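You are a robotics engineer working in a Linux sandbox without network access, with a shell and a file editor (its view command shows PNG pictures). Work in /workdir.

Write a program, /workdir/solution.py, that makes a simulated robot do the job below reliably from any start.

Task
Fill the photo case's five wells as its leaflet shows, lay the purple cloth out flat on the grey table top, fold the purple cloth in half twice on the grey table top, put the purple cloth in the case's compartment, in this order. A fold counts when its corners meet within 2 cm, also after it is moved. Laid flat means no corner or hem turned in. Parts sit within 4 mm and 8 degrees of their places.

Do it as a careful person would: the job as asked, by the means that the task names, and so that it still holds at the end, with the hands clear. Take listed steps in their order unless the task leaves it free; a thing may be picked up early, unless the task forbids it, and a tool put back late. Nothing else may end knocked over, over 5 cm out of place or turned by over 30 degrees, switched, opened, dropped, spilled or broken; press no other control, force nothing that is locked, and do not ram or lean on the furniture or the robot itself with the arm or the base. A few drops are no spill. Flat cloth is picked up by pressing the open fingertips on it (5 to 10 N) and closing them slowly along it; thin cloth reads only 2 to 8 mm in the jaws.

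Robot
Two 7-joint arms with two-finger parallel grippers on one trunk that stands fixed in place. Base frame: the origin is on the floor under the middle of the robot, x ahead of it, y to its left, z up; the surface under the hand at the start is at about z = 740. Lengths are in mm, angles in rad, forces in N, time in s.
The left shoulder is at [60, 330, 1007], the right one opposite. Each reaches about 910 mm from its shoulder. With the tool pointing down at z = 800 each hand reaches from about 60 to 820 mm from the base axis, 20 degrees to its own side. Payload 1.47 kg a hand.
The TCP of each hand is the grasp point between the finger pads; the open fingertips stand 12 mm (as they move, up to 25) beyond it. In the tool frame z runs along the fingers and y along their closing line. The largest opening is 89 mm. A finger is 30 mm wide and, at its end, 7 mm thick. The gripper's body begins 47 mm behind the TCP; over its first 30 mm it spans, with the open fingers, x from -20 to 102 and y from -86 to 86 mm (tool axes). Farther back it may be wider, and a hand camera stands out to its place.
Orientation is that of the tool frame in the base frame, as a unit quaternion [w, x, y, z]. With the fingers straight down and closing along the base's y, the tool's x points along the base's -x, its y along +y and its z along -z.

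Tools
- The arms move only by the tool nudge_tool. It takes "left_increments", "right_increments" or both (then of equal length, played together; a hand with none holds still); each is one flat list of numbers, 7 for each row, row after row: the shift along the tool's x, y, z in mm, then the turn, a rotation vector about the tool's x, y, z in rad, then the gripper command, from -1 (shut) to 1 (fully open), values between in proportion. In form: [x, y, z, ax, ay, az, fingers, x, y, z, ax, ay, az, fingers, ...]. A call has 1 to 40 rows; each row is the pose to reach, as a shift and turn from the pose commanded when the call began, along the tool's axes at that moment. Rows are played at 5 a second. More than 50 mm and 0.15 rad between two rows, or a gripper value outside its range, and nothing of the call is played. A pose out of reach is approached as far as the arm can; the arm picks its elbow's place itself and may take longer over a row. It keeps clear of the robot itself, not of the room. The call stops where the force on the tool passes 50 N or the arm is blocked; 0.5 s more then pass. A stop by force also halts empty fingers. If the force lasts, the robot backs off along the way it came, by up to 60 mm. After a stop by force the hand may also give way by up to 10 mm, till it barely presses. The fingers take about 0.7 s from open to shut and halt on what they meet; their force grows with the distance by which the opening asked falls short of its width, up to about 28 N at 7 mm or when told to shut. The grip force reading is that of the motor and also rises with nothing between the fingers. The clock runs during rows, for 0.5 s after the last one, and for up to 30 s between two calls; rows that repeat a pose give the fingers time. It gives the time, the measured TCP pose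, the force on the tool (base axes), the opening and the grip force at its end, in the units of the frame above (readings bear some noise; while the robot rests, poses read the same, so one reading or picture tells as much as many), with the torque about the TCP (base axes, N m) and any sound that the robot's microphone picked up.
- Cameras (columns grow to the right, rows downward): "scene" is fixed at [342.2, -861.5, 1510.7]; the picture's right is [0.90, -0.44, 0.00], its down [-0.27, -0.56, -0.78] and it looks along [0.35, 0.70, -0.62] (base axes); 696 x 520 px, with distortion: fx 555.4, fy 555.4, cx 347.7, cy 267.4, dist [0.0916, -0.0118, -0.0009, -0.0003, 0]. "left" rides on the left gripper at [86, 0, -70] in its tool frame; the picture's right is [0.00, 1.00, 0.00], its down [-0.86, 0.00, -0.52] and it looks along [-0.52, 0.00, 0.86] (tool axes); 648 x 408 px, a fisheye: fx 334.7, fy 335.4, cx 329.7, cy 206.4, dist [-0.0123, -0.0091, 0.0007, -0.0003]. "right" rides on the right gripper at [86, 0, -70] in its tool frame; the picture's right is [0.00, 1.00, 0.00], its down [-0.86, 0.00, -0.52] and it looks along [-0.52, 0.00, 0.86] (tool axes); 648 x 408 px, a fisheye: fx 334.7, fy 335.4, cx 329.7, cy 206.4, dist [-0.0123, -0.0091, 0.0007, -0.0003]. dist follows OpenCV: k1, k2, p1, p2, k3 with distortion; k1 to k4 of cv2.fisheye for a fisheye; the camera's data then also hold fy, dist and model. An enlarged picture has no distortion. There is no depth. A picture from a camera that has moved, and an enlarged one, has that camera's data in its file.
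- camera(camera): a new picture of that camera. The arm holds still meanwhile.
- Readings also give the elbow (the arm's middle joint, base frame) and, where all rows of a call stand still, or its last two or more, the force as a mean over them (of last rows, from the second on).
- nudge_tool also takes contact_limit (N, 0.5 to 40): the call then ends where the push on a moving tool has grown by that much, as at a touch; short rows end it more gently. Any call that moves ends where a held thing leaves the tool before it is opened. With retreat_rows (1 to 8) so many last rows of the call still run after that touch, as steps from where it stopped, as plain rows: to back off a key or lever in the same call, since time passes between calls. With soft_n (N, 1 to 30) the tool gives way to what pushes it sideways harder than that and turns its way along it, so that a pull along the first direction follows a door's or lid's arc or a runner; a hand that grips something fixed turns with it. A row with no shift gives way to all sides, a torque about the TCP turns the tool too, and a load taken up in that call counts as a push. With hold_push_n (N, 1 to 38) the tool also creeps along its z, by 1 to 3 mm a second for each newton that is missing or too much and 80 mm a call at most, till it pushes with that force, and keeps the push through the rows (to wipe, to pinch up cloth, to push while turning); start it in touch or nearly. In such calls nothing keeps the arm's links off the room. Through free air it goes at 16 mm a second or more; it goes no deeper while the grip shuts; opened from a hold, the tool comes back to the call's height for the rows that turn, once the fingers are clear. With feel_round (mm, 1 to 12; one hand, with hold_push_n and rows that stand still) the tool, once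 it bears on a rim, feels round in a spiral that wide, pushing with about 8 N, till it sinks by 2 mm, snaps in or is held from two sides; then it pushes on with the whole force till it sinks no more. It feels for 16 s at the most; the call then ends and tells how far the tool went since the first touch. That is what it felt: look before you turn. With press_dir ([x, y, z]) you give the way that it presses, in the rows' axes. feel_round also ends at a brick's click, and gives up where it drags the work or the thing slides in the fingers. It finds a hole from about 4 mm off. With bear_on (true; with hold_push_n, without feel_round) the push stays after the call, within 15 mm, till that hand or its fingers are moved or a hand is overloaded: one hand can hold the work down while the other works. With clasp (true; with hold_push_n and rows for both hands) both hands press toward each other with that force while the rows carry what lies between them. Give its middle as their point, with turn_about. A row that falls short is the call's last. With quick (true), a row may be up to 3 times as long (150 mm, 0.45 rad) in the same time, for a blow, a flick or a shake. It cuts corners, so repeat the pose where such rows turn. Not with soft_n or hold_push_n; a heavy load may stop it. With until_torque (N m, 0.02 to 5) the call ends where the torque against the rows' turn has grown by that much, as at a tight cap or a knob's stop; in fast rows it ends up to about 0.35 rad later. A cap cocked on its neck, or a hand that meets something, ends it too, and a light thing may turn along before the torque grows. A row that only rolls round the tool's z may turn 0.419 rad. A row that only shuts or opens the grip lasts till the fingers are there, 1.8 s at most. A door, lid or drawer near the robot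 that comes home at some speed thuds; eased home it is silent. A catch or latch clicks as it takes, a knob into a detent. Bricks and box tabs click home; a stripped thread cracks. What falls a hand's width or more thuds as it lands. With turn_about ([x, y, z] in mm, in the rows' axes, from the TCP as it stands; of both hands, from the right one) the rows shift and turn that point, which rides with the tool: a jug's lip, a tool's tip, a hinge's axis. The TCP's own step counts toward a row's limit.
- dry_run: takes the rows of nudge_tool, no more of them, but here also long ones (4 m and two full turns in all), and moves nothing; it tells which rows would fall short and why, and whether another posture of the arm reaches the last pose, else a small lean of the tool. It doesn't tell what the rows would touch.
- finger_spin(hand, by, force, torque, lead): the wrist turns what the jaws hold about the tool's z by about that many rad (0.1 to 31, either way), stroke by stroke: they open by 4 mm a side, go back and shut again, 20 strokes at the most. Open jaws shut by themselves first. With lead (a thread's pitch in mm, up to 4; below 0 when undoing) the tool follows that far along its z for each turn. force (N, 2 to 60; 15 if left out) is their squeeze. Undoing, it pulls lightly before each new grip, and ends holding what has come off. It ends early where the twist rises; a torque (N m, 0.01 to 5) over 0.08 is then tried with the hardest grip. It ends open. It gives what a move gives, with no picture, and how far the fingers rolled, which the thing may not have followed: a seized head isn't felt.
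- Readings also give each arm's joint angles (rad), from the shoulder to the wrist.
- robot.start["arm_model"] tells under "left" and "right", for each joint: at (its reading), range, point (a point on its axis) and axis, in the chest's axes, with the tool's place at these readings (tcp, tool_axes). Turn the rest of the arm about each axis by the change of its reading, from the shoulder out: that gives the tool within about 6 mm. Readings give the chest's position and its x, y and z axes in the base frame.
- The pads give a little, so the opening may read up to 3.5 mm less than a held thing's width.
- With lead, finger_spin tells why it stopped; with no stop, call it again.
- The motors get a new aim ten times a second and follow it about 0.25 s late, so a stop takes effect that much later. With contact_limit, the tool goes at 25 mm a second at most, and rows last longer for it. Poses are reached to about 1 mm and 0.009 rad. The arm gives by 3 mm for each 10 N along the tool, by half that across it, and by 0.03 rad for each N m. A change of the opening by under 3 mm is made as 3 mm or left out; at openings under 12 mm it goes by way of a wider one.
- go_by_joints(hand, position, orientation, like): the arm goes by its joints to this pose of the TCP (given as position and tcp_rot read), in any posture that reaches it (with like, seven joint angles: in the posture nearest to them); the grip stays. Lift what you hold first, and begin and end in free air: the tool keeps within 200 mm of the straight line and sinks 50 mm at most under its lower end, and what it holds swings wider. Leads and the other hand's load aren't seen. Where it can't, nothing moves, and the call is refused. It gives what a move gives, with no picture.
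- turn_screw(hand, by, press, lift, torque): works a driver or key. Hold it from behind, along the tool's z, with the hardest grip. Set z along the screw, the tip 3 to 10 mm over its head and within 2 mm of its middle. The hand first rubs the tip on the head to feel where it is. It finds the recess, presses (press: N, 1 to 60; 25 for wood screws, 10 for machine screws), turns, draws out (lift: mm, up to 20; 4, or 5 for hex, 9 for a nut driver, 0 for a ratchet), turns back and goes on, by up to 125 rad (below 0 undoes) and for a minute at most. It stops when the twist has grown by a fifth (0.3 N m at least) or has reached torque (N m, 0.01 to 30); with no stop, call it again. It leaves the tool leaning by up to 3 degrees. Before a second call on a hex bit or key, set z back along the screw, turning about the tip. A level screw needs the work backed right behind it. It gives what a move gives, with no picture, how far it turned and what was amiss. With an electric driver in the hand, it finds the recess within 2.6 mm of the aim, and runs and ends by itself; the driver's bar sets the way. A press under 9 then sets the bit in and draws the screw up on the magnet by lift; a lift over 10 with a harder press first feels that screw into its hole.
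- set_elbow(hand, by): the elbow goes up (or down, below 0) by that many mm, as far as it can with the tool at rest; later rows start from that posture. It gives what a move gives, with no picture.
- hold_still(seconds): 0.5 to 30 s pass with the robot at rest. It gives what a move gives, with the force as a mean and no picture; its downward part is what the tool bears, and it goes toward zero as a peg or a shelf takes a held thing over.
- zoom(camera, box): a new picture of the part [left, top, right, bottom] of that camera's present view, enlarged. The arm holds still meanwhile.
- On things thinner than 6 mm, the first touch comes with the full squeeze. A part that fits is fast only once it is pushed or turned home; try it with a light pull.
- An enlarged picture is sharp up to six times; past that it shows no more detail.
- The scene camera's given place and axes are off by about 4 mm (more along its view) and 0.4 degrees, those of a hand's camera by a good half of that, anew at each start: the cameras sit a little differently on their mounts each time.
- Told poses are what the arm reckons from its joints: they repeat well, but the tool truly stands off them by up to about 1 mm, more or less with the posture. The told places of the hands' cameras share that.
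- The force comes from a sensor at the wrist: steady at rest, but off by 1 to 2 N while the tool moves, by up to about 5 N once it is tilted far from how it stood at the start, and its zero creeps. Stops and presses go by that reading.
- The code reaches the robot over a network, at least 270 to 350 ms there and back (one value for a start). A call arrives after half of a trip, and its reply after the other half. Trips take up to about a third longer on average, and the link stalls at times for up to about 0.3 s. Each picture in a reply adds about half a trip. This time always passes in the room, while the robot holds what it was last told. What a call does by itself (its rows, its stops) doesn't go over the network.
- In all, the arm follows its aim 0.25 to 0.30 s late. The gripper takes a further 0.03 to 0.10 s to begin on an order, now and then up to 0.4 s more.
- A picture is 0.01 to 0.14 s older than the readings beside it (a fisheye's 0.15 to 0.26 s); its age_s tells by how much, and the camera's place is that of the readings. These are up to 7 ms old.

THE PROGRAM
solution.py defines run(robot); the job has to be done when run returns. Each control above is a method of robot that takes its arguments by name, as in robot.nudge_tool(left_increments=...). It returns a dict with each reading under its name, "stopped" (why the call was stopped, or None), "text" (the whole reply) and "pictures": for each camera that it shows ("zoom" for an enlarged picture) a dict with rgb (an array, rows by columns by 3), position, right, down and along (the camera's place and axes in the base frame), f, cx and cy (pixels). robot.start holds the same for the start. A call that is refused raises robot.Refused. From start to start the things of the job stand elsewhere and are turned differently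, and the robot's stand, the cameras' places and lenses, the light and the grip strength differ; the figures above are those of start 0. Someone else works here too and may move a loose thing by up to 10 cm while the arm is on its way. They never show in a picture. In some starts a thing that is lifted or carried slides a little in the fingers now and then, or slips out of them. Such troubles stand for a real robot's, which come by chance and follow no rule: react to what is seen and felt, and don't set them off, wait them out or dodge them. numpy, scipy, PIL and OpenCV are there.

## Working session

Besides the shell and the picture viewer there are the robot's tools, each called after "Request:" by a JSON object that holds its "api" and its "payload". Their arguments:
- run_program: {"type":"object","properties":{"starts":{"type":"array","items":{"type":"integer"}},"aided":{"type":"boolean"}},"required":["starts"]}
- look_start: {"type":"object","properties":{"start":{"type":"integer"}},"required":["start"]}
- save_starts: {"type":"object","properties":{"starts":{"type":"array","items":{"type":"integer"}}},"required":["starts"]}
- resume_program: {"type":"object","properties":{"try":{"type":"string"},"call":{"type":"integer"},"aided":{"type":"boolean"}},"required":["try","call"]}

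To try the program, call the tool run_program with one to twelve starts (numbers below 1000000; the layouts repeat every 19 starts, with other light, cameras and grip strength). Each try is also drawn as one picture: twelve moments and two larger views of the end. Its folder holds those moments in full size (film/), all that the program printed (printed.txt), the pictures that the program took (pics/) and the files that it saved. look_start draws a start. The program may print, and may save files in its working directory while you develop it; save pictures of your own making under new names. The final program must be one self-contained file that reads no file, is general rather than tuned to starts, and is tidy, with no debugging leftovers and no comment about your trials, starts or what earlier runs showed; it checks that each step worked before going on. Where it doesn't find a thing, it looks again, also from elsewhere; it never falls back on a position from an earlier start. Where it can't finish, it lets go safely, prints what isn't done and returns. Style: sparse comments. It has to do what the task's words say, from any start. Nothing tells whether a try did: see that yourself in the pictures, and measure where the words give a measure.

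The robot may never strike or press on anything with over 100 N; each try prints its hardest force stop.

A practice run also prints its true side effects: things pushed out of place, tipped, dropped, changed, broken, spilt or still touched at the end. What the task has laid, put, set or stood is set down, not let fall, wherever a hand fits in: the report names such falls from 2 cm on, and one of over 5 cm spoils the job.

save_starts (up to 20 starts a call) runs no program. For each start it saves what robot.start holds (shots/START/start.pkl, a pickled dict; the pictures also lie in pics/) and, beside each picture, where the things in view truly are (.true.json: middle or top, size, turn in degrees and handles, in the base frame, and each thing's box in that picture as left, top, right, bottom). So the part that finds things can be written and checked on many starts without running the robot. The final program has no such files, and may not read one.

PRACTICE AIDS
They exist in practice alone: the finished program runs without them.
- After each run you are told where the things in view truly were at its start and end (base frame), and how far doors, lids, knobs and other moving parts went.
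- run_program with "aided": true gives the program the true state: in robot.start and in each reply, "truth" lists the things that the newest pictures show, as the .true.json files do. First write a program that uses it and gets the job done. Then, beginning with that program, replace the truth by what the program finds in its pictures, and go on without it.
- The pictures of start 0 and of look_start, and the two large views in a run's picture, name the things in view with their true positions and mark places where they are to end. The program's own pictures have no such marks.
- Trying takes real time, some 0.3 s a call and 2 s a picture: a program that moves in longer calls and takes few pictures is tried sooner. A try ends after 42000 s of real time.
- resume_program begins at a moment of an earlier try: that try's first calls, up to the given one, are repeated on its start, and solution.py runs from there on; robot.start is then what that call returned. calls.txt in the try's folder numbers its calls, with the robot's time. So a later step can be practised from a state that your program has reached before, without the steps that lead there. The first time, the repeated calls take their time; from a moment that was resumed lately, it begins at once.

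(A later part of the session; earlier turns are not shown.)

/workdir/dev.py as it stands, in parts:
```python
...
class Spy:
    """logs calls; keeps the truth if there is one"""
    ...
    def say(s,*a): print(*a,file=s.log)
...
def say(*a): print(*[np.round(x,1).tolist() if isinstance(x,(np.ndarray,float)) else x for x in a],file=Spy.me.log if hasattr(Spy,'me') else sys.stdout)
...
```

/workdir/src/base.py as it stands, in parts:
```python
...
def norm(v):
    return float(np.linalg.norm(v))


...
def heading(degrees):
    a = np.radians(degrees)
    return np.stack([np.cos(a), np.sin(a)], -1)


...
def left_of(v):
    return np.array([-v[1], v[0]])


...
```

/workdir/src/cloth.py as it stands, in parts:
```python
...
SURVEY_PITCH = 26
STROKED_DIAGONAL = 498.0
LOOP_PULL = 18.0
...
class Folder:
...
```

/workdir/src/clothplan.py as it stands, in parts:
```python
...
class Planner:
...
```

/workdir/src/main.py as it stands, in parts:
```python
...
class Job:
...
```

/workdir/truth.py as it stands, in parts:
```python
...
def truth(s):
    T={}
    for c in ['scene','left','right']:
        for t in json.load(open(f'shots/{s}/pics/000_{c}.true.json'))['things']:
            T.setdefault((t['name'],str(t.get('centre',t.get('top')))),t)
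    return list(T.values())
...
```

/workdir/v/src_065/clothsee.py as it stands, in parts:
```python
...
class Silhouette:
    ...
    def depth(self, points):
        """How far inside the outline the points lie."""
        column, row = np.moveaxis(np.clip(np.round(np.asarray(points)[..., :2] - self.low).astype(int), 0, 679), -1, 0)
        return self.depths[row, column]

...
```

```bash
cd /workdir && sed -n 278,388p src/cloth.py
```

```text
    def spread(self, shape, whim, over, inset):
        """Take the two tips likeliest to be the ends of a hem, pull them taut and draw the cloth over the table, if `over` on its other face."""
        robot, grasps, sure = self.robot, [], set()
        for doubt, spots in self.hems(shape, inset):
            if norm(spots[0][0] - spots[1][0]) > 80 and min(shape.depth(xy) for xy, _ in spots) > 6:
                ways = self.planner.grasps(bearing(spots[1][0] - spots[0][0]) - 90 + 180 * over, 50,
                                           [(xy, closing + 180 * over) for xy, closing in spots])
                sure.update(ways if doubt < 1.0 and shape.share > 0.75 else [])
                cost = 3 * doubt + whim * self.chance.random()
                grasps += [(cost, grasp) for grasp in ways]
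        sheet = Sheet(CLOTH_SIDE - 42, 328 - inset, 90, 18, SLANT if over else -SLANT, self.room.table)
        faults = [bearing(xy - shape.centre) for xy in shape.edges[:, 0] if shape.share > 0.8 and shape.depth(xy) < -14]

        def lure(centres, goal):
            return anywhere(centres, goal) + 1.5 * (not sheet.scraped(goal))

        def outlook(grasp, goal):
            """The table's edge opens tucked corners that trail; others had best end on the near side, to trail next time."""
            return sum(3 + 3 * ramp(abs(wrap(fault + goal - grasp.ahead)), 110, 45) for fault in faults
                       if not (sheet.scraped(goal) and abs(wrap(fault - grasp.ahead)) > 90)) / max(len(faults), 1) ** 0.5

        def frames(grasp, end, goal):
            middle, span = grasp.middle + (60 if over else -60) * heading(grasp.ahead), grasp.span - 6
            return [grasp.start, grasp.frame(middle, grasp.ahead, 140, span),
                    *sheet.carry(grasp, middle, grasp.ahead, end, goal, span), *sheet.lay(grasp, end, goal)]

        way = self.planner.best_way(sorted(grasps, key=lambda item: item[0])[:120], sheet, lure, frames, outlook=outlook)
        if way is None:
            return False
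        say("  neat", "OVER" if over else "same" if inset < 30 else "deep", way[2], [c for c, g in grasps if g is way[0]], min(c for c, g in grasps))
        grasp, end, self.ahead, route = way
        if not self.pinch(grasp, route):
            return True
        self.room.cloth = end - sheet.hang / 2 * heading(self.ahead)
        if self.carry(route, 1, -4) and grasp not in sure:
            apart = at(heading(self.ahead + 90), 0) * (470 - grasp.span) / 2
            robot.follow({hand: [(hand.pos + side * apart, None, None)] for hand, side in zip(grasp.hands, grasp.sides)},
                         speed=20, settle=0, contact_limit=3)
            span = norm(robot.left.fingertips() - robot.right.fingertips()) - 4
            say("  span", span, [hand.width for hand in route])
            Spy.me.cloth()
            if all(map(holds_cloth, route)):
                better = self.way_down(grasp.hands, Sheet(span, sheet.hang - 65 * ramp(span - sheet.span, 40, 130), 90, 18, sheet.slant, sheet.table), lure)
                if better or span < sheet.span:
                    self.lay(better, 0, 50) if better else self.put_down()
                    return True
        self.lay(route, -4, 50)
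        return True

    def draw_out(self, shape):
        """Take the cloth anywhere with one hand and lay it where there is room."""
        spots = lattice(shape.centre - 200, shape.centre + 200, 20).reshape(-1, 2)
        for xy in self.chance.permutation(spots[shape.depth(spots) > 25]):
            ahead = self.chance.uniform(0, 360)
            for grasp in self.planner.grasps(ahead, 44, [(xy, ahead)]):
                steered = self.planner.steer(grasp, [grasp.start, grasp.frame(xy, ahead, 300)])
                if steered:
                    if self.pinch(grasp, steered[1]):
                        self.carry(steered[1], 1, 2)
                        self.put_down()
                    return
        raise GiveUp("the cloth cannot be reached")

    def is_flat(self, shape):
        return shape.share > 0.965 and shape.is_oblong((326, 350), (326, 350), 7, 11) and self.room.case.gap(shape.outline).min() > -3

    def flatten(self, shape, rounds=24):
        """Lay the cloth anew until it is flat. Pinches well inside a doubled edge take its top layer alone."""
        best, stale, over = 0.0, 0, False
        for _ in range(rounds):
            best, stale = (shape.share, 0) if shape.share > best + 0.04 else (best, stale + 1)
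            inset = 45 if self.doubled or stale == 2 and shape.share < 0.7 else 18
            whim = stale if shape.share < 0.85 else stale / 3
            if (stale >= 4 and shape.share < 0.7 or self.doubled and shape.share < 0.35
                    or not (self.spread(shape, whim, over, inset) or self.spread(shape, whim, not over, inset))):
                self.draw_out(shape)
                best = 0.0
            shape, self.doubled = self.survey(), False
            if self.is_flat(shape):
                return shape
            over = shape.share > 0.85 and stale % 9 == 8
        raise GiveUp("the cloth would not lie flat")

    def stroke(self, first, last, closings, opening, swing=0):
        """The easiest grasp and route by which one hand goes from one point on the cloth to another, or None."""
        ways = [(*steered, grasp) for closing in closings for grasp in self.planner.grasps(closing, opening, [(first, closing)])
                if (steered := self.planner.steer(grasp, [grasp.start, grasp.frame(last, closing + swing, self.room.ground(last) - TABLE_Z)]))]
        return min(ways, key=lambda way: way[0])[:0:-1] if ways else None

    def stretch(self, shape, ends, length, inset, force):
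        """Press on the cloth near two points of its outline and slide them that far apart; False if the arms cannot."""
        along = unit(ends[1] - ends[0])
        ways = [(*steered, grasp) for closing in (bearing(along), bearing(along) + 90)
                for grasp in self.planner.grasps(bearing(along) - 90, 20, [(ends[0] + inset * along, closing), (ends[1] - inset * along, closing)])
                if (steered := self.planner.steer(grasp, [grasp.start]))]
        if ways:
            _, route, grasp = min(ways, key=lambda way: way[0])
            if self.touch(grasp, route, shape):
                stroke = at(along, 0) * (length - length_of(ends)) / 2
                self.robot.play({hand: [(hand.pos + side * share * stroke, hand.rot, 20) for share in ramp(np.arange(10), 1, 8)]
                                 for hand, side in zip(grasp.hands, grasp.sides)}, hold_push_n=force)
                Spy.me.cloth()
                self.release(grasp.hands, 20)
        return bool(ways)

    def square_up(self, shape):
        """Where the weave is askew, stroke the cloth outward along its shorter diagonal; True if that was tried."""
        short, long = sorted((shape.edges[::2, 0], shape.edges[1::2, 0]), key=length_of)
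        say("  diagonals", length_of(short), length_of(long))
        return length_of(long) - length_of(short) > 7 and self.stretch(shape, short, STROKED_DIAGONAL, 45, PINCH_FORCE)
```

```bash
cd /workdir && cat src/clothplan.py src/clothsee.py
```

```text
# ---------------------------------------------------------------- planning the cloth's ways

LEANS = np.array([(0, 90), *product((10, 20, 32, 45, 58), range(0, 360, 30))])
LEAN_AXES = np.array([turn(at(heading(way), 0), angle) @ tool_axes(0) for angle, way in LEANS])
BOTH_TIPS_LEVEL = (LEANS[:, 1] % 180 == 90) & (LEANS[:, 0] < 40)
HOVER = 70.0


def excess(value, scale):
    return (np.maximum(value, 0) / scale) ** 2


def pitch_of(rot, yaw):
    """The hand's lean within the plane of what it pinches; a change of it wrings the cloth."""
    return np.degrees(np.arcsin(rot[..., :2, 2] @ heading(yaw)))


class Grasp:
    """One pinch, or two side by side, by which the cloth is drawn along the heading `ahead`."""

    def __init__(self, ahead, opening, hands, spots, flips, slant=0):
        self.ahead, self.opening, self.hands, self.flips = ahead, opening, hands, flips
        self.start = [(tip, closing + flip, slant * np.sign(flip)) for (tip, closing), flip in zip(spots, flips)]
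        tips = np.array([tip[:2] for tip, _ in spots])
        self.middle, self.span = tips.mean(0), norm(tips[0] - tips[-1])
        self.sides = tuple(np.sign((tips - self.middle) @ heading(ahead + 90)))
        self.staggers, self.pitch_play = [], 20.0

    def frame(self, middle, ahead, height, span=0, slant=0):
        """Each hand's fingertip point, yaw and roll; with a slant the wrist leads and the fingertips trail."""
        return [(at(middle + side * span / 2 * heading(ahead + 90), TABLE_Z + height), ahead + flip, slant * np.sign(flip))
                for side, flip in zip(self.sides, self.flips)]


class Sheet:
    """Cloth that hangs by `hang` from pinches `span` apart and is laid by drawing it over the table, or up over a free edge of `table`."""

    def __init__(self, span, hang, run_up, end_height, slant=0, table=None, tug=0):
        self.span, self.hang, self.end_height, self.slant, self.table = span, hang, end_height, slant, table
        self.tug, self.run, self.top, self.width = tug, hang + run_up + tug, hang + 18, max(span + 42, 170)

    def scraped(self, goal):
        return self.table is not None and goal in (0, 270)

    def lead_in(self, ends, goal):
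        """How far behind those ends the cloth is let down."""
        if self.scraped(goal):
            return (ends - self.table.centre) @ heading(goal) + self.table.half @ np.abs(heading(goal)) + 32
        return np.full(ends.shape[:-1], self.run)

    def carry(self, grasp, middle, ahead, end, goal, span):
        swing, last = wrap(goal - ahead), end - (self.lead_in(end, goal) - 100 * self.scraped(goal)) * heading(goal)
        steps = np.linspace(0, 1, int(abs(swing) / 25) + 2)[1:]
        return [grasp.frame(middle + s * (last - middle), ahead + s * swing, self.top, span) for s in steps]

    def lay(self, grasp, end, goal):
        """The table's edge, or else a shallow glide, sweeps the lower hem backward instead of tucking it under."""
        if self.scraped(goal):
            first = [(self.lead_in(end, goal), height, 4, 0) for height in (self.top, self.hang - 110)]
        else:
            first = [(self.run - 8, self.hang + 8, 4, 0), (self.hang - 15 + self.tug, self.hang - 18, 4, 0.3)]
        return [grasp.frame(end - back * heading(goal), goal, height, self.span - slack, share * self.slant)
                for back, height, slack, share in (*first, (36 + 0.3 * self.tug, 36, 1, 1), (0, self.end_height, 0, 1))]


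class Planner:
    def __init__(self, robot, room):
        self.robot, self.room = robot, room
        self.resting = {hand: Posture(hand, hand.rest()[0], tool_axes(180)).balls for hand in robot.hands}

    def grasps(self, ahead, opening, spots, slant=0):
        """Every way to give the spots (place, closing direction) to the hands."""
        spots = [(at(xy, self.room.ground(xy) + (7.5 if slant else 0)), closing) for xy, closing in spots]
        if max(self.room.table.gap(tip) for tip, _ in spots) > -8:
            return []
        return [Grasp(ahead, opening, hands, spots, flips, slant) for hands in permutations(self.robot.hands, len(spots))
                for flips in product((90, -90), repeat=len(spots))]

    def leans(self, hand, tip, yaw, roll, opening, before, pitch, play):
        """The cheapest postures that put the fingertips there and follow on from the one before, near that pitch if one is given."""
        rots = turn(UP, yaw) @ turn([1, 0, 0], roll) @ LEAN_AXES
        positions = tip + 14 * np.abs(rots[:, 2:, 0]) * UP - tip_length(opening) * rots[..., 2]
        stack = Posture(hand, positions, rots)
        good, costs = stack.ease > 0, excess(LEANS[:, 0], 65) + excess(0.15 - stack.ease, 0.4)
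        if tip[2] < TABLE_Z + 30:
            good &= hand.reaches(positions + HOVER * UP, rots) & (BOTH_TIPS_LEVEL | bool(before and roll))
            costs += LEANS[:, 0] / 40
        if pitch is not None:
            costs += ((pitch_of(rots, yaw) - pitch) / play) ** 2
        if before:
            good &= np.abs(stack.roll - before.roll) < 2.2
            costs += 2 * (1 - rots[..., 2] @ before.rot[:, 2])
        for k in sorted(np.flatnonzero(good), key=costs.__getitem__)[:24]:
            widths = (opening,) if before or roll else (opening, opening / 2, 0)
            if all(self.room.clearance(hand, positions[k] + 6 * UP, rots[k], width) > 4 for width in widths):
                yield costs[k], Posture(hand, positions[k], rots[k])

    def crossed(self, grasp, frame):
        first, second = (tip[:2] for tip, *_ in frame)
        return unit(first - second) @ left_of(unit(first + second)) * np.sign(grasp.hands[0].shoulder[1]) < -0.6

    def apart(self, grasp, pair, starting):
        """Whether the arms stay clear of each other in those postures and, near the table, on the way up from them."""
        if len(pair) == 1:
            return all(ball_gap(pair[0][1].balls, balls) > 30 for hand, balls in self.resting.items() if hand not in grasp.hands)
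        for rises in [(0, 0), (HOVER, HOVER)][:1 + (pair[0][1].position[2] < TABLE_Z + 60)] + grasp.staggers * starting:
            arms = [Posture(hand, posture.position + rise * UP, posture.rot).balls for hand, (_, posture), rise in zip(grasp.hands, pair, rises)]
            if ball_gap(*arms) < 4:
                return False
        return True

    def steer(self, grasp, frames, holding=False, pitches=None):
        """The cost of passing the frames and each hand's poses on the way, or None."""
        total, route = 0.0, {hand: [] for hand in grasp.hands}
        postures = [Posture(hand, hand.pos, hand.rot) if holding else None for hand in grasp.hands]
        kept = pitches or [pitch_of(hand.rot, hand.yaw()) if holding else None for hand in grasp.hands]
        for frame in frames:
            if len(frame) == 2 and self.crossed(grasp, frame):
                return None
            for breadth in (1, 16):
                choices = [list(islice(self.leans(hand, *aim, 10 if aim[2] else 30 if before else grasp.opening, before, pitch, grasp.pitch_play), breadth))
                           for hand, aim, before, pitch in zip(grasp.hands, frame, postures, kept)]
                ranked = sorted(product(*choices), key=lambda pair: sum(cost for cost, _ in pair))
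                best = next((pair for pair in ranked if self.apart(grasp, pair, frame is grasp.start)), None)
                if best:
                    break
            else:
                return None
            total, postures = total + sum(cost for cost, _ in best), [posture for _, posture in best]
            for hand, posture in zip(grasp.hands, postures):
                route[hand].append((posture.position, posture.rot, None))
        needed = [[pitch_of(pose[1], aim[1]) for pose, aim in zip(poses, aims)] for poses, aims in zip(route.values(), zip(*frames))]
        if kept[0] is None and np.ptp(needed, axis=1).max() > 3:
            return self.steer(grasp, frames, pitches=[max(values, key=abs) * 0.9 for values in needed])
        return total, route

    def sites(self, sheet, grasp, lure):
        """For each heading, the best places for the pinches to end: (cost, middle, heading)."""
        room, found = self.room, []
        grid = lattice((230, -250), (860, 480), 5)[:, ::3].reshape(-1, 2)
        for goal in range(0, 360, 15):
            ahead, across = heading(goal), heading(goal + 90)
            if sum(side * across @ unit(hand.shoulder[:2]) for hand, side in zip(grasp.hands, grasp.sides)) < -0.8:
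                continue
            lying, swept = (Box((16 - back) / 2 * ahead, goal, back + 16, sheet.width)
                            for back in (sheet.hang + 16, sheet.run))
            ends = grid[room.table.gap(grid[:, None] + lying.corners()).max(1) < 12]
            spare = [np.min([thing.gap(ends[:, None] + box.outline(4)).min(1) for thing in room.furniture()]
                            + [box.gap(np.vstack([room.case.corners(), room.case.centre]) - ends[:, None]).min(1)], axis=0) for box in (lying, swept)]
            costs = (excess(room.table.gap(ends[:, None] + lying.corners()).max(1) + 22, 18)
                     + excess(32 - spare[0], 22) + excess(8 - spare[0], 4) + excess(15 - spare[1], 30)
                     + lure(ends + lying.centre, goal))
            lead_in = sheet.lead_in(ends, goal)
            starts, near = ends - lead_in[:, None] * ahead, 170 if sheet.scraped(goal) else 255
            costs += excess(lead_in - 32 - sheet.run, 100) if sheet.scraped(goal) else excess(room.table.gap(starts) + 20, 70)
            for hand, side in zip(grasp.hands, grasp.sides):
                for middles, low, high, scale in ((ends, 255, 680, 70), (starts, near, 700 - 0.3 * sheet.top, 140)):
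                    distance = np.linalg.norm(middles + side * sheet.span / 2 * across - hand.shoulder[:2], axis=1)
                    costs += excess(distance - high, scale) + excess(low - distance, 40)
            for _ in range(2 if len(ends) else 0):
                best = costs.argmin()
                found.append((costs[best], ends[best], goal))
                costs[np.linalg.norm(ends - ends[best], axis=1) < 45] = np.inf
        return [site for site in found if site[0] < 40]

    def best_way(self, grasps, sheet, lure, frames, holding=False, fit=None, outlook=None):
        """Of the grasps (cost, grasp) and all sites, the cheapest that the arms can do: (grasp, end, heading, route)."""
        sites, ranked = {}, []
        for cost, grasp in grasps:
            first = (0,) if holding else self.steer(grasp, [grasp.start])
            if first:
                key = frozenset(zip(grasp.hands, grasp.sides))
                if key not in sites:
                    sites[key] = self.sites(sheet, grasp, lure)
                for price, end, goal in sites[key]:
                    price += excess(abs(wrap(goal - grasp.ahead)), 90) + (outlook(grasp, goal) if outlook else 0)
                    ranked.append((cost + first[0] + price, grasp, end, goal))
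        best, solved = (np.inf, None), 0
        for cost, grasp, end, goal in sorted(ranked, key=lambda way: way[0])[:200]:
            if cost > best[0] or solved > 14:
                break
            steered = (fit is None or fit(*end, goal)) and self.steer(grasp, frames(grasp, end, goal), holding)
            if steered:
                best, solved = min(best, (cost + steered[0], (grasp, end, goal, steered[1])), key=lambda way: way[0]), solved + 1
        if best[1]:  # dev
            say("  way", best[0], [(h.side[0], t.round().tolist()[:2], round(y)) for h, (t, y, _) in zip(best[1][0].hands, best[1][0].start)], round(best[1][0].ahead), "->", best[1][1], best[1][2], [[round(pitch_of(p[1], bearing(p[1][:, 1]) - 90)) for p in r] for r in best[1][3].values()])
        return best[1]


# ---------------------------------------------------------------- seeing the cloth

CLOTH_SIDE = 340.0


def fit_line(points):
    middle = points.mean(0)
    return middle, np.linalg.svd(points - middle, full_matrices=False)[2][0]


def crossing(first, second):
    steps = np.linalg.lstsq(np.array([first[1], -second[1]]).T, second[0] - first[0], rcond=None)[0]
    return first[0] + steps[0] * first[1]


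class Tip:
    """A bend in the cloth's outline, outward or as a notch; `flaw` is near 0 for a crisp corner."""

    def __init__(self, outline, index, notch):
        self.index, self.notch = index, notch
        around = np.take(outline, np.arange(index - 35, index + 36), axis=0, mode="wrap")
        lines = fit_line(around[:26]), fit_line(around[-26:])
        self.sides = [line[1] * np.sign(line[1] @ (line[0] - outline[index])) for line in lines]
        self.angle = angle_between(*self.sides)
        self.xy = around[27 + np.argmin(around[27:44] @ sum(self.sides))]
        self.inside = around[35] + 22 * unit(around.mean(0) - around[35])
        self.blunt = min(norm(crossing(*lines) - self.xy), 40.0)
        self.corner = crossing(*lines) if self.blunt < 12 else self.xy
        self.flaw = min(max(self.blunt - 4, 0) / 10 + max(abs(self.angle - 90) - 6, 0) / 15 + 4 * notch, 4)


class Silhouette:
    """The cloth as seen from above, on the plane at height z; its outline runs counter-clockwise in 2 mm steps."""

    def __init__(self, view, middle, z):
        grid = lattice(middle - 340, middle + 340, 1)
        self.view, self.low, self.z = view, grid[0, 0], z
        purple = np.uint8(likeness(view.tone(at(grid, z)), "sheen") > 0.7)
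        self.mask = np.uint8(ndimage.binary_fill_holes(largest_blob(cv2.morphologyEx(purple, cv2.MORPH_CLOSE, disc(3)))))
        self.share = self.mask.sum() / CLOTH_SIDE ** 2
        if self.share < 0.03:
            return
        self.centre = grid[self.mask > 0].mean(0)
        self.depths = cv2.distanceTransform(self.mask, cv2.DIST_L2, 5) - cv2.distanceTransform(1 - self.mask, cv2.DIST_L2, 5)
        contour = max(cv2.findContours(self.mask, cv2.RETR_EXTERNAL, cv2.CHAIN_APPROX_NONE)[0], key=len)
        contour = ndimage.gaussian_filter1d(contour[:, 0] + self.low, 1.0, axis=0, mode="wrap")
        length = np.r_[0, np.cumsum(np.linalg.norm(np.diff(contour, axis=0), axis=1))]
        self.outline = np.stack([np.interp(np.arange(length[-1], 0, -2.0), length, column) for column in contour.T], -1)
        bend = self.bends(20)
        self.tips = [Tip(self.outline, i, sign < 0) for sign in (1, -1)
                     for i in np.flatnonzero((sign * bend == ndimage.maximum_filter1d(sign * bend, 41, mode="wrap")) & (sign * bend > 35))]

    def bends(self, steps):
        """The degrees by which the outline turns left at each of its points, between chords of that many steps."""
        back, ahead = self.outline - np.roll(self.outline, steps, 0), np.roll(self.outline, -steps, 0) - self.outline
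        return np.degrees(np.arctan2(dot(left_of(back.T).T, ahead), dot(back, ahead)))

    def between(self, first, second):
        return np.arange(first.index, first.index + (second.index - first.index) % len(self.outline)) % len(self.outline)

    def roughness(self, xy):
        """How much the shading varies on the cloth round that point: near 0 on a smooth sheet, 1 or more on a bunch."""
        grid = lattice(xy - 28, xy + 28, 1)
        slope = ndimage.gaussian_gradient_magnitude(np.nan_to_num(self.view.tone(at(grid, self.z))[..., 2]), 1.2)
        inside = self.depth(grid) > 5
        return 4 * ramp(slope[inside], 0.008, 0.048).sum() / (inside.sum() + 1)

    def depth(self, points):
        """How far inside the outline the points lie."""
        column, row = np.moveaxis(np.clip(np.round(np.asarray(points)[..., :2] - self.low).astype(int), 0, 679), -1, 0)
        return self.depths[row, column]

    def bulge(self, first, second):
        """How far the outline strays from the straight line on its way from one tip to the other."""
        arc = self.outline[self.between(first, second)]
        return np.abs((first.corner - arc) @ left_of(unit(second.corner - first.corner))).max()

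    @cached_property
    def edges(self):
        """Start and end of the four straight sides that fit the outline, counter-clockwise."""
        corners = cv2.boxPoints(cv2.minAreaRect(np.float32(self.outline))).astype(float)
        for _ in range(2):
            marks = np.linspace(corners, np.roll(corners, -1, 0), 31, axis=1)[:, 3:-3]
            lines = [fit_line(side) for side in self.outline[np.linalg.norm(marks[:, :, None] - self.outline, axis=3).argmin(2)]]
            corners = np.array([crossing(lines[k - 1], lines[k]) for k in range(4)])
        return np.stack([corners, np.roll(corners, -1, 0)], 1)

    def overhangs(self):
        """The ways from the corners of the fitted sides to the outline's own tips."""
        corners = self.edges[:, :1]
        ways = self.outline - corners
        weights = np.exp(dot(ways, unit(corners - self.centre)) / 1.5)[..., None]
        return (weights * ways).sum(1) / weights.sum(1)

    def curls(self, other):
        """Each corner with the height of its tip, from the parallax against a picture from elsewhere."""
        corners = self.edges[:, 0]
        same = np.linalg.norm(corners[:, None] - other.edges[:, 0], axis=2).argmin(1)
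        parallax = np.subtract(*[(corners - view.origin[:2]) / (view.origin[2] - self.z) for view in (other.view, self.view)])
        return list(zip(corners, dot(other.overhangs()[same] - self.overhangs(), parallax) / np.maximum(dot(parallax, parallax), 0.1)))

    def is_oblong(self, short, long, waves, blunt):
        """Whether the sides' lengths lie in these ranges, with the outline and the corners that near to them."""
        lengths = np.sort([length_of(edge) for edge in self.edges])
        depths = self.depth(np.linspace(self.edges[:, 0], self.edges[:, 1], 31))
        say("  oblong", lengths, np.abs(depths[4:-4]).max(), depths.max(), depths.min())
        return (short[0] < lengths[0] and lengths[1] < short[1] and long[0] < lengths[2] and lengths[3] < long[1]
                and max(depths.max(), -depths[4:-4].min()) < waves and depths.min() > -blunt)

    def inside(self, edge, inset, share=0.5):
        """The point that far in from an edge, at that share of its length."""
        along, foot = unit(edge[1] - edge[0]), edge[0] + share * (edge[1] - edge[0])
        return foot + (inset - self.depth(foot + np.outer(range(-25, 26, 5), along)).mean()) * left_of(along)

    def edge_facing(self, ahead):
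        return min(self.edges, key=lambda edge: abs(wrap(facing(edge) - ahead)))

    def matches(self, view, xy):
        """Whether the picture still shows this outline round that point."""
        grid = lattice(xy[:2] - 130, xy[:2] + 130, 3)
        tone, depth = view.tone(at(grid, self.z)), self.depth(grid)
        telling = np.isfinite(tone[..., 0]) & (np.abs(depth) > 8) & (np.abs(depth) < 22)
        wrong = ((likeness(tone, "sheen") > 0.7) != (depth > 0)) & telling
        say("  match", wrong.sum(), telling.sum())
        return wrong.sum() <= 0.1 * telling.sum()


def clings(view, hand):
    """Whether cloth hides a good part of a finger pad."""
    pads = [hand.pos + skin([block + [[2], [-2]]], 4) @ hand.rot.T for block in finger_blocks(hand.width)[::4]]
    return any((likeness(view.tone(pad), "purple") > 0.7).mean() > 0.3 for pad in pads)


def length_of(edge):
    return norm(edge[1] - edge[0])


def facing(edge):
    return bearing(edge[1] - edge[0]) - 90
```

```bash
cd /workdir && cat dev.py build.py v/x_loop.py story.py ed.py
```

```text
"""helpers for experiments"""
import sys,time,pickle,os,json
for _f in open('/workdir/src/ORDER').read().split(): exec(compile(open(f'/workdir/src/{_f}.py').read(),_f+'.py','exec'))
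class Spy:
    """logs calls; keeps the truth if there is one"""
    def __init__(s,api):
        Spy.me=s; s._a=api; s.start=dict(api.start); s.Refused=api.Refused; s.n=0; s.truth={}; s.pics=[]; s.state=s.start
        s.no=int(os.getcwd().split('start')[-1]); s0=f'/workdir/v/start{s.no}.pkl'
        if s.start.get('t')==0: pickle.dump(s.start,open(s0,'wb'))
        else:
            s0=pickle.load(open(s0,'rb')); s.start['arm_model']=s0['arm_model']; s.start['pictures']=s0['pictures']
        s.log=open('log.txt','w',buffering=1); s._t(s.start); s.t0=time.time()
        if 'left_position' not in s.start: s.start.update({k:v for k,v in s.hold_still(seconds=0.5).items() if k!='pictures'})
    def _t(s,r):
        for t in r.get('truth') or []: s.truth[t['name']]=t
    def say(s,*a): print(*a,file=s.log)
    def __getattr__(s,name):
        def call(**kw):
            if time.time()-s.t0>getattr(Spy,'cap',9e9): Spy.cap=9e9; raise GiveUp('CAP')
            t=time.time(); r=getattr(s._a,name)(**kw); s.n+=1; s._t(r)
            opts={k:(len(v)//7 if k.endswith('increments') else np.round(v).tolist() if k=='box' else v) for k,v in kw.items()}
            line=f"[{s.n}] {name} {opts} real={time.time()-t:.1f}/{time.time()-s.t0:.0f}".replace('_increments','').replace("'",'').replace('nudge_tool ','')
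            if 'left_position' in r:
                s.state=r
                line+=f" t={r['t']}"
                for h in ('left','right'):
                    if h+'_increments' in kw or kw.get('hand')==h: line+=f" {h[0].upper()}{r[h+'_position']} F{r[h+'_ft_force']} w{r[h+'_width']} q{np.round(r[h+'_joint angles'],1).tolist()}".replace(', ',',')
                extra=[l for l in r['text'].split('\n') if not l.startswith(('left_','right_','t:','chest','left joints','right joints'))]
                if extra: line+=' !! '+str(extra)[:170]
            elif name=='dry_run': line+=r['text']
            for c,p in r.get('pictures',{}).items():
                side=kw.get('camera'); q=dict(p); q['rgb']=cv2.imencode('.png',p['rgb'])[1]
                q.update(n=s.n,side=side,truth=dict(s.truth),tool=[s.state.get(f'{side}_{k}') for k in ('position','tcp_rot','width')])
                os.makedirs('pk',exist_ok=True); pickle.dump(q,open(f'pk/{s.n:03d}.pkl','wb'))
            s.say(line)
            return r
        return call
    def cloth(s):
        t=s.truth.get('purple cloth')
        if t: s.say('   true',np.int32(t['own_corners']).tolist(),t['lies_open'],t['top_z'],'d',[round(norm(np.subtract(t['own_corners'][i],t['own_corners'][j]))) for i,j in ((0,1),(1,2),(2,3),(3,0),(0,2),(1,3))]); return np.array(t['own_corners'])
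def cam_pose(cam_at,yaw,pitch):
    R=tool_axes(yaw,pitch); return np.array(cam_at,float)-R@CAMERA_IN_TOOL,R
def load(f):
    q=pickle.load(open(f,'rb')); q['rgb']=cv2.imdecode(q['rgb'],1); tool=None
    if q['tool'][0] is not None:
        w,x,y,z=q['tool'][1]; tool=(np.array(q['tool'][0]),Rotation.from_quat([x,y,z,w]).as_matrix(),q['tool'][2])
    v=View(q,tool); v.truth=q['truth']; v.side=q['side']; v.n=q['n']; v.width=q['tool'][2]; return v

def say(*a): print(*[np.round(x,1).tolist() if isinstance(x,(np.ndarray,float)) else x for x in a],file=Spy.me.log if hasattr(Spy,'me') else sys.stdout)
class TrueRoom:
    def __init__(s,x):
        sys.path.insert(0,'/workdir'); T={}
        for c in ['scene','left','right']:
            for t in json.load(open(f'/workdir/shots/{x.no%19}/pics/000_{c}.true.json'))['things']: T[t['name']]=t
        s.table=Box(T['grey table top']['top'],0,787,910); c=T['orange photo case']; s.case=Box(c['centre'],c['yaw']+90,336,216,766); s.cloth=np.array(T['purple cloth']['centre'][:2])
import glob
def views(d): return [load(f) for f in sorted(glob.glob(d+'/pk/*.pkl'))]
"""build.py [dev]: dev = thin loader of a frozen copy with logging; else the final file"""
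import sys,re,time
src=''.join(open(f'/workdir/src/{f}.py').read() for f in open('/workdir/src/ORDER').read().split())
if sys.argv[1:]:
    spy=open('/workdir/dev.py').read(); spy=spy[spy.index('class Spy'):]
    out=src+'\nimport sys,time,pickle,os,json\n'+spy
    for f in sys.argv[2:]: out+=open(f).read()
else:
    lines=[l for l in src.split('\n') if not re.match(r'\s*(say\(|Spy\.me)',l) and not l.endswith('# dev')]
    out='\n'.join(lines)
compile(out,'solution.py','exec'); open('/workdir/solution.py','w').write(out); print(len(out.split('\n')),'lines')

Spy.cap=90*60
_work0=Job.work
def _work(self):
    x=Spy.me; f=self.folder
    _work0(self); say('SUCCESS')
    while 1:
        say('PHASE again'); f.draw_out(f.survey())
        self.fold_and_stow(self.lay_flat(f.survey()))
        if self.done==5: say('SUCCESS')
Job.work=_work
_survey0=Folder.survey
def _survey(self,z=TABLE_Z+2,yaw=180):
    s=_survey0(self,z,yaw); x=Spy.me; C=np.array(x.truth['purple cloth']['own_corners'])
    hand=self.robot.left if norm(self.robot.left.pos-s.view.tool[0])<1 else self.robot.right
    if z>TABLE_Z+3:
        done=[]
        for c in C:
            if all(norm(c-d)>60 for d in done): done.append(c); self.robot.zoom(hand,c,60)
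    return s
Folder.survey=_survey
"""one line per survey: story.py GLOB"""
import re,glob,sys,numpy as np
for d in sorted(glob.glob('runs/'+sys.argv[1])):
    print('==',d); act=''; n=t=0; T=open(d+'/log.txt').read().split('\n'); out=[]
    for i,l in enumerate(T):
        m=re.match(r'\[(\d+)\].*real=[\d.]+/(\d+)',l)
        if m: n,t=int(m[1]),int(m[2])//60
        if 'left the tool' in l or 'leaves the tool' in l: act+='!slip'
        if l.startswith('  neat'): act+=l.split()[1][0]+l.split()[2]+'°'
        if l.startswith('  span'): act+='(%d)'%float(l.split()[1])
        if l.startswith('  tidy'): act+='T'+l.split()[1]
        if l.startswith('  iron '): act+='i' if 'True' in l else 'x'
        if l.startswith('  diagonals'): act+='d'
        if l.startswith('  BITE'): act+=' '.join(l.split()[1:4])
        if l.startswith('  PIC'): act+='<'+' '.join(l.split()[1:])+'>'
        if l.startswith('  snag'): act+='!snag'
        if 'REARRANGE' in l: act+='!RE'
        if l.startswith('PHASE'): act+={'PHASE fold the cloth':'F1','PHASE fold the cloth again':'F2','PHASE again':'AGAIN','PHASE smooth':'F1s'}.get(l,'STOW' if 'put' in l else '')
        if l.startswith(('  pinched','  lifted','  scooped','  crease')) and act.startswith(('F2','STOW','T')) or l.startswith('  w ') and act.startswith('F2'): act+=l.split(None,1)[1].replace(' ','')
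        if l.startswith(('SUCCESS','STOPPED')): out.append(l)
        if l.startswith('survey'):
            sh=float(l.split(']')[1].split()[0]); c=T[i+1]; C=np.array(eval(c[8:c.index(']]')+2])); D=eval(c[c.index(' d ')+3:])
            s=f'{n}/{t}m {act} {sh:.0f}'
            if sh>85: s+=' z'+','.join(str(z-741) for z in C[:,2])+f' {D[4]},{D[5]}'
            elif act.startswith('F1'): s+=f' pairs{sorted(D)[:2]}'
            elif act.startswith(('F2','STOW','T')): s+=f' max{max(D)}'
            out.append(s); act=''
    print(' | '.join(out))
def sub(f,a,b,n=1):
    f=f if '/' in f else f'/workdir/src/{f}.py'
    s=open(f).read(); assert a in s,(f,a); open(f,'w').write(s.replace(a,b) if n==0 else s.replace(a,b,n))
def cut(f,a,b,new):
    """replace from a up to (not including) b; b None = end"""
    f=f if '/' in f else f'/workdir/src/{f}.py'
    s=open(f).read(); i=s.index(a); j=len(s) if b is None else s.index(b,i+1); open(f,'w').write(s[:i]+new+s[j:])
```

```bash
cd /workdir && cat v/x_65.py; sed -i 's/STROKED_DIAGONAL = 498.0/STROKED_DIAGONAL = 495.0/' src/cloth.py
```

```text
Spy.cap=62*60
def _L(*w,speed=150,yaw=0): return w,speed,yaw
_end=[(66,36,1,40),(0,12,0,40)]
VARS=dict(base=_L((312,158,4,0),(235,132,4,12),*_end),
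 early=_L((312,158,4,40),(235,132,4,40),*_end),
 e60=_L((312,158,4,60),(235,132,4,60),(66,36,1,52),(0,16,0,50)),
 steep=_L((190,158,4,40),(36,36,1,40),(0,12,0,40)),
 long=_L((320,158,4,40),(170,115,4,40),(36,36,1,40),(0,12,0,40)),
 yawp=_L((312,158,4,40),(235,132,4,40),*_end,yaw=25),
 yawm=_L((312,158,4,40),(235,132,4,40),*_end,yaw=-25),
 fast=_L((312,158,4,40),(235,132,4,40),*_end,speed=480))
_bw0=Planner.best_way
def _bw(self,grasps,sheet,*a,**k):
    self.way=_bw0(self,grasps,sheet,*a,**k); self.sheet=sheet; return self.way
Planner.best_way=_bw
def _true(): return np.array(Spy.me.truth['purple cloth']['own_corners'])
_fold0=Folder.fold
def _fold(self,shape):
    C=_true(); r=_fold0(self,shape); self.order=None
    if r:
        self.top=(C[:,:2]-C[:,:2].mean(0))@heading(self.planner.way[0].ahead)<0
        say('  F1Z',[('T' if t else 'B')+str(round(z-741)) for t,z in zip(self.top,C[:,2])])
    return r
Folder.fold=_fold
_lc0=Folder.least_curl
def _lc(self,shape):
    r=_lc0(self,shape); C=_true()
    say('  CURL',[(round(z),round(C[np.linalg.norm(C[:,:2]-xy,axis=1).argmin(),2]-741)) for xy,z in self.curls],r); return r
Folder.least_curl=_lc
def _rep(f,name,goal,side):
    C=_true()[f.order]; m=C.mean(0); D=C-m; a=heading(goal)
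    say('  REP',name,'fwd',(D[:,:2]@a).round(),'lat',(side*D[:,:2]@left_of(a)).round(),'z',(C[:,2]-741).round(),'max',round(np.linalg.norm(C[:,None]-C,axis=2).max()),[h.width for h in f.robot.hands])
_pd0=Folder.pinch_doubled
def _pd(self,grasp,route,shape):
    x=Spy.me; b=self.robot; C=_true(); front=(C[:,:2]-grasp.middle)@heading(grasp.ahead)>0
    pick=lambda t,f:int(np.argmax((self.top==t)&(front==f)))
    self.order=[pick(1,1),pick(0,1),pick(0,0),pick(1,0)]
    _,end,goal,_=self.planner.way; sheet=self.planner.sheet; self.side=side=grasp.sides[0]
    say('  STRIP lat',(side*(C[self.order,:2]-C[:,:2].mean(0))@heading(grasp.ahead+90)).round(),'along',((C[self.order,:2]-grasp.middle)@heading(grasp.ahead)).round(),'z',C[self.order,2]-741)
    if not _pd0(self,grasp,route,shape): say('  CLAMP fail'); return False
    if time.time()-x.t0>52*60: return True
    names=list(VARS)[:-1]; k=x.no%7; names=(names[k:]+names[:k])[:6]+['fast']*(x.no%2)
    if not self.carry(route,1,-4): return True
    hang={h:r[-5] for h,r in route.items()}; _rep(self,'hang',goal,side)
    for name in names:
        w,speed,yaw=VARS[name]
        frames=[grasp.frame(end-back*heading(goal),goal+side*yaw*(h>100),h,sheet.span-slack,s) for back,h,slack,s in w]
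        up=grasp.frame(end-150*heading(goal),goal,sheet.top,sheet.span-4,0)
        st=self.planner.steer(grasp,frames+[up],True)
        if not st: say('  REP',name,'no way'); continue
        r=st[1]; b.follow({h:p[:1] for h,p in r.items()},speed=150)
        if name in ('early','base'):
            _rep(self,name+'.0',goal,side); b.follow({h:p[1:2] for h,p in r.items()},speed=150); _rep(self,name+'.1',goal,side); b.follow({h:p[2:-2] for h,p in r.items()},speed=150)
        else: b.follow({h:p[1:-2] for h,p in r.items()},speed=speed,**(dict(quick=True) if speed>250 else {}))
        b.follow({h:p[-2:-1] for h,p in r.items()},speed=60); _rep(self,name,goal,side)
        b.follow({h:[p[-1],hang[h]] for h,p in r.items()},speed=150)
        if not all(map(holds_cloth,route)): say('  LOST'); break
    _rep(self,'hang2',goal,side)
    for h in route: route[h][1:-4]=[hang[h]]
    return True
Folder.pinch_doubled=_pd
_survey0=Folder.survey
def _survey(self,*a,**k):
    s=_survey0(self,*a,**k)
    if getattr(self,'order',None) and s.share<0.3: _rep(self,'seen',self.ahead,self.side)
    return s
Folder.survey=_survey
def _work(self):
    x=Spy.me; f=self.folder; f.chance=np.random.default_rng(x.no)
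    self.room.survey(); self.done=1; self.packer.make_room()
    s=f.survey()
    while 1:
        s=self.fold_and_stow(self.lay_flat(s))
        if self.done==5: say('SUCCESS'); return
        say('PHASE again')
Job.work=_work
```

```bash
cd /workdir && grep -n STROKED_DIAGONAL src/cloth.py | head -2 && cat > v/x_66.py <<'EOF'

Spy.cap=85*60
_bw0=Planner.best_way
def _bw(self,grasps,sheet,*a,**k):
    self.way=_bw0(self,grasps,sheet,*a,**k); self.sheet=sheet; return self.way
Planner.best_way=_bw
def _true(): return np.array(Spy.me.truth['purple cloth']['own_corners'])
_fold0=Folder.fold
def _fold(self,shape):
    C=_true(); r=_fold0(self,shape); self.order=None
    if r:
        self.top=(C[:,:2]-C[:,:2].mean(0))@heading(self.planner.way[0].ahead)<0
        say('  F1Z',[('T' if t else 'B')+str(round(z-741)) for t,z in zip(self.top,C[:,2])])
    return r
Folder.fold=_fold
_lc0=Folder.least_curl
def _lc(self,shape):
    r=_lc0(self,shape); C=_true()
    say('  CURL',[(round(z),round(C[np.linalg.norm(C[:,:2]-xy,axis=1).argmin(),2]-741)) for xy,z in self.curls],r); return r
Folder.least_curl=_lc
def _rep(f,name,goal,side):
    C=_true()[f.order]; m=C.mean(0); D=C-m; a=heading(goal)
    say('  REP',name,'fwd',(D[:,:2]@a).round(),'lat',(side*D[:,:2]@left_of(a)).round(),'z',(C[:,2]-741).round(),'max',round(np.linalg.norm(C[:,None]-C,axis=2).max()),[h.width for h in f.robot.hands])
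_pd0=Folder.pinch_doubled
def _pd(self,grasp,route,shape):
    C=_true(); front=(C[:,:2]-grasp.middle)@heading(grasp.ahead)>0
    pick=lambda t,f:int(np.argmax((self.top==t)&(front==f)))
    self.order=[pick(1,1),pick(0,1),pick(0,0),pick(1,0)]; self.side=side=grasp.sides[0]
    say('  STRIP lat',(side*(C[self.order,:2]-C[:,:2].mean(0))@heading(grasp.ahead+90)).round(),'along',((C[self.order,:2]-grasp.middle)@heading(grasp.ahead)).round(),'z',C[self.order,2]-741,'inset',round(shape.depth(grasp.start[1][0])))
    return _pd0(self,grasp,route,shape)
Folder.pinch_doubled=_pd
_survey0=Folder.survey
def _survey(self,*a,**k):
    s=_survey0(self,*a,**k)
    if getattr(self,'order',None) and s.share<0.3: _rep(self,'seen',self.ahead,self.side)
    return s
Folder.survey=_survey
_work0=Job.work
def _work(self):
    _work0(self); say('SUCCESS')
Job.work=_work
EOF
python3 build.py dev v/x_66.py
```

```text
10:STROKED_DIAGONAL = 495.0
387:        return length_of(long) - length_of(short) > 7 and self.stretch(shape, short, STROKED_DIAGONAL, 45, PINCH_FORCE)
2393 lines
```

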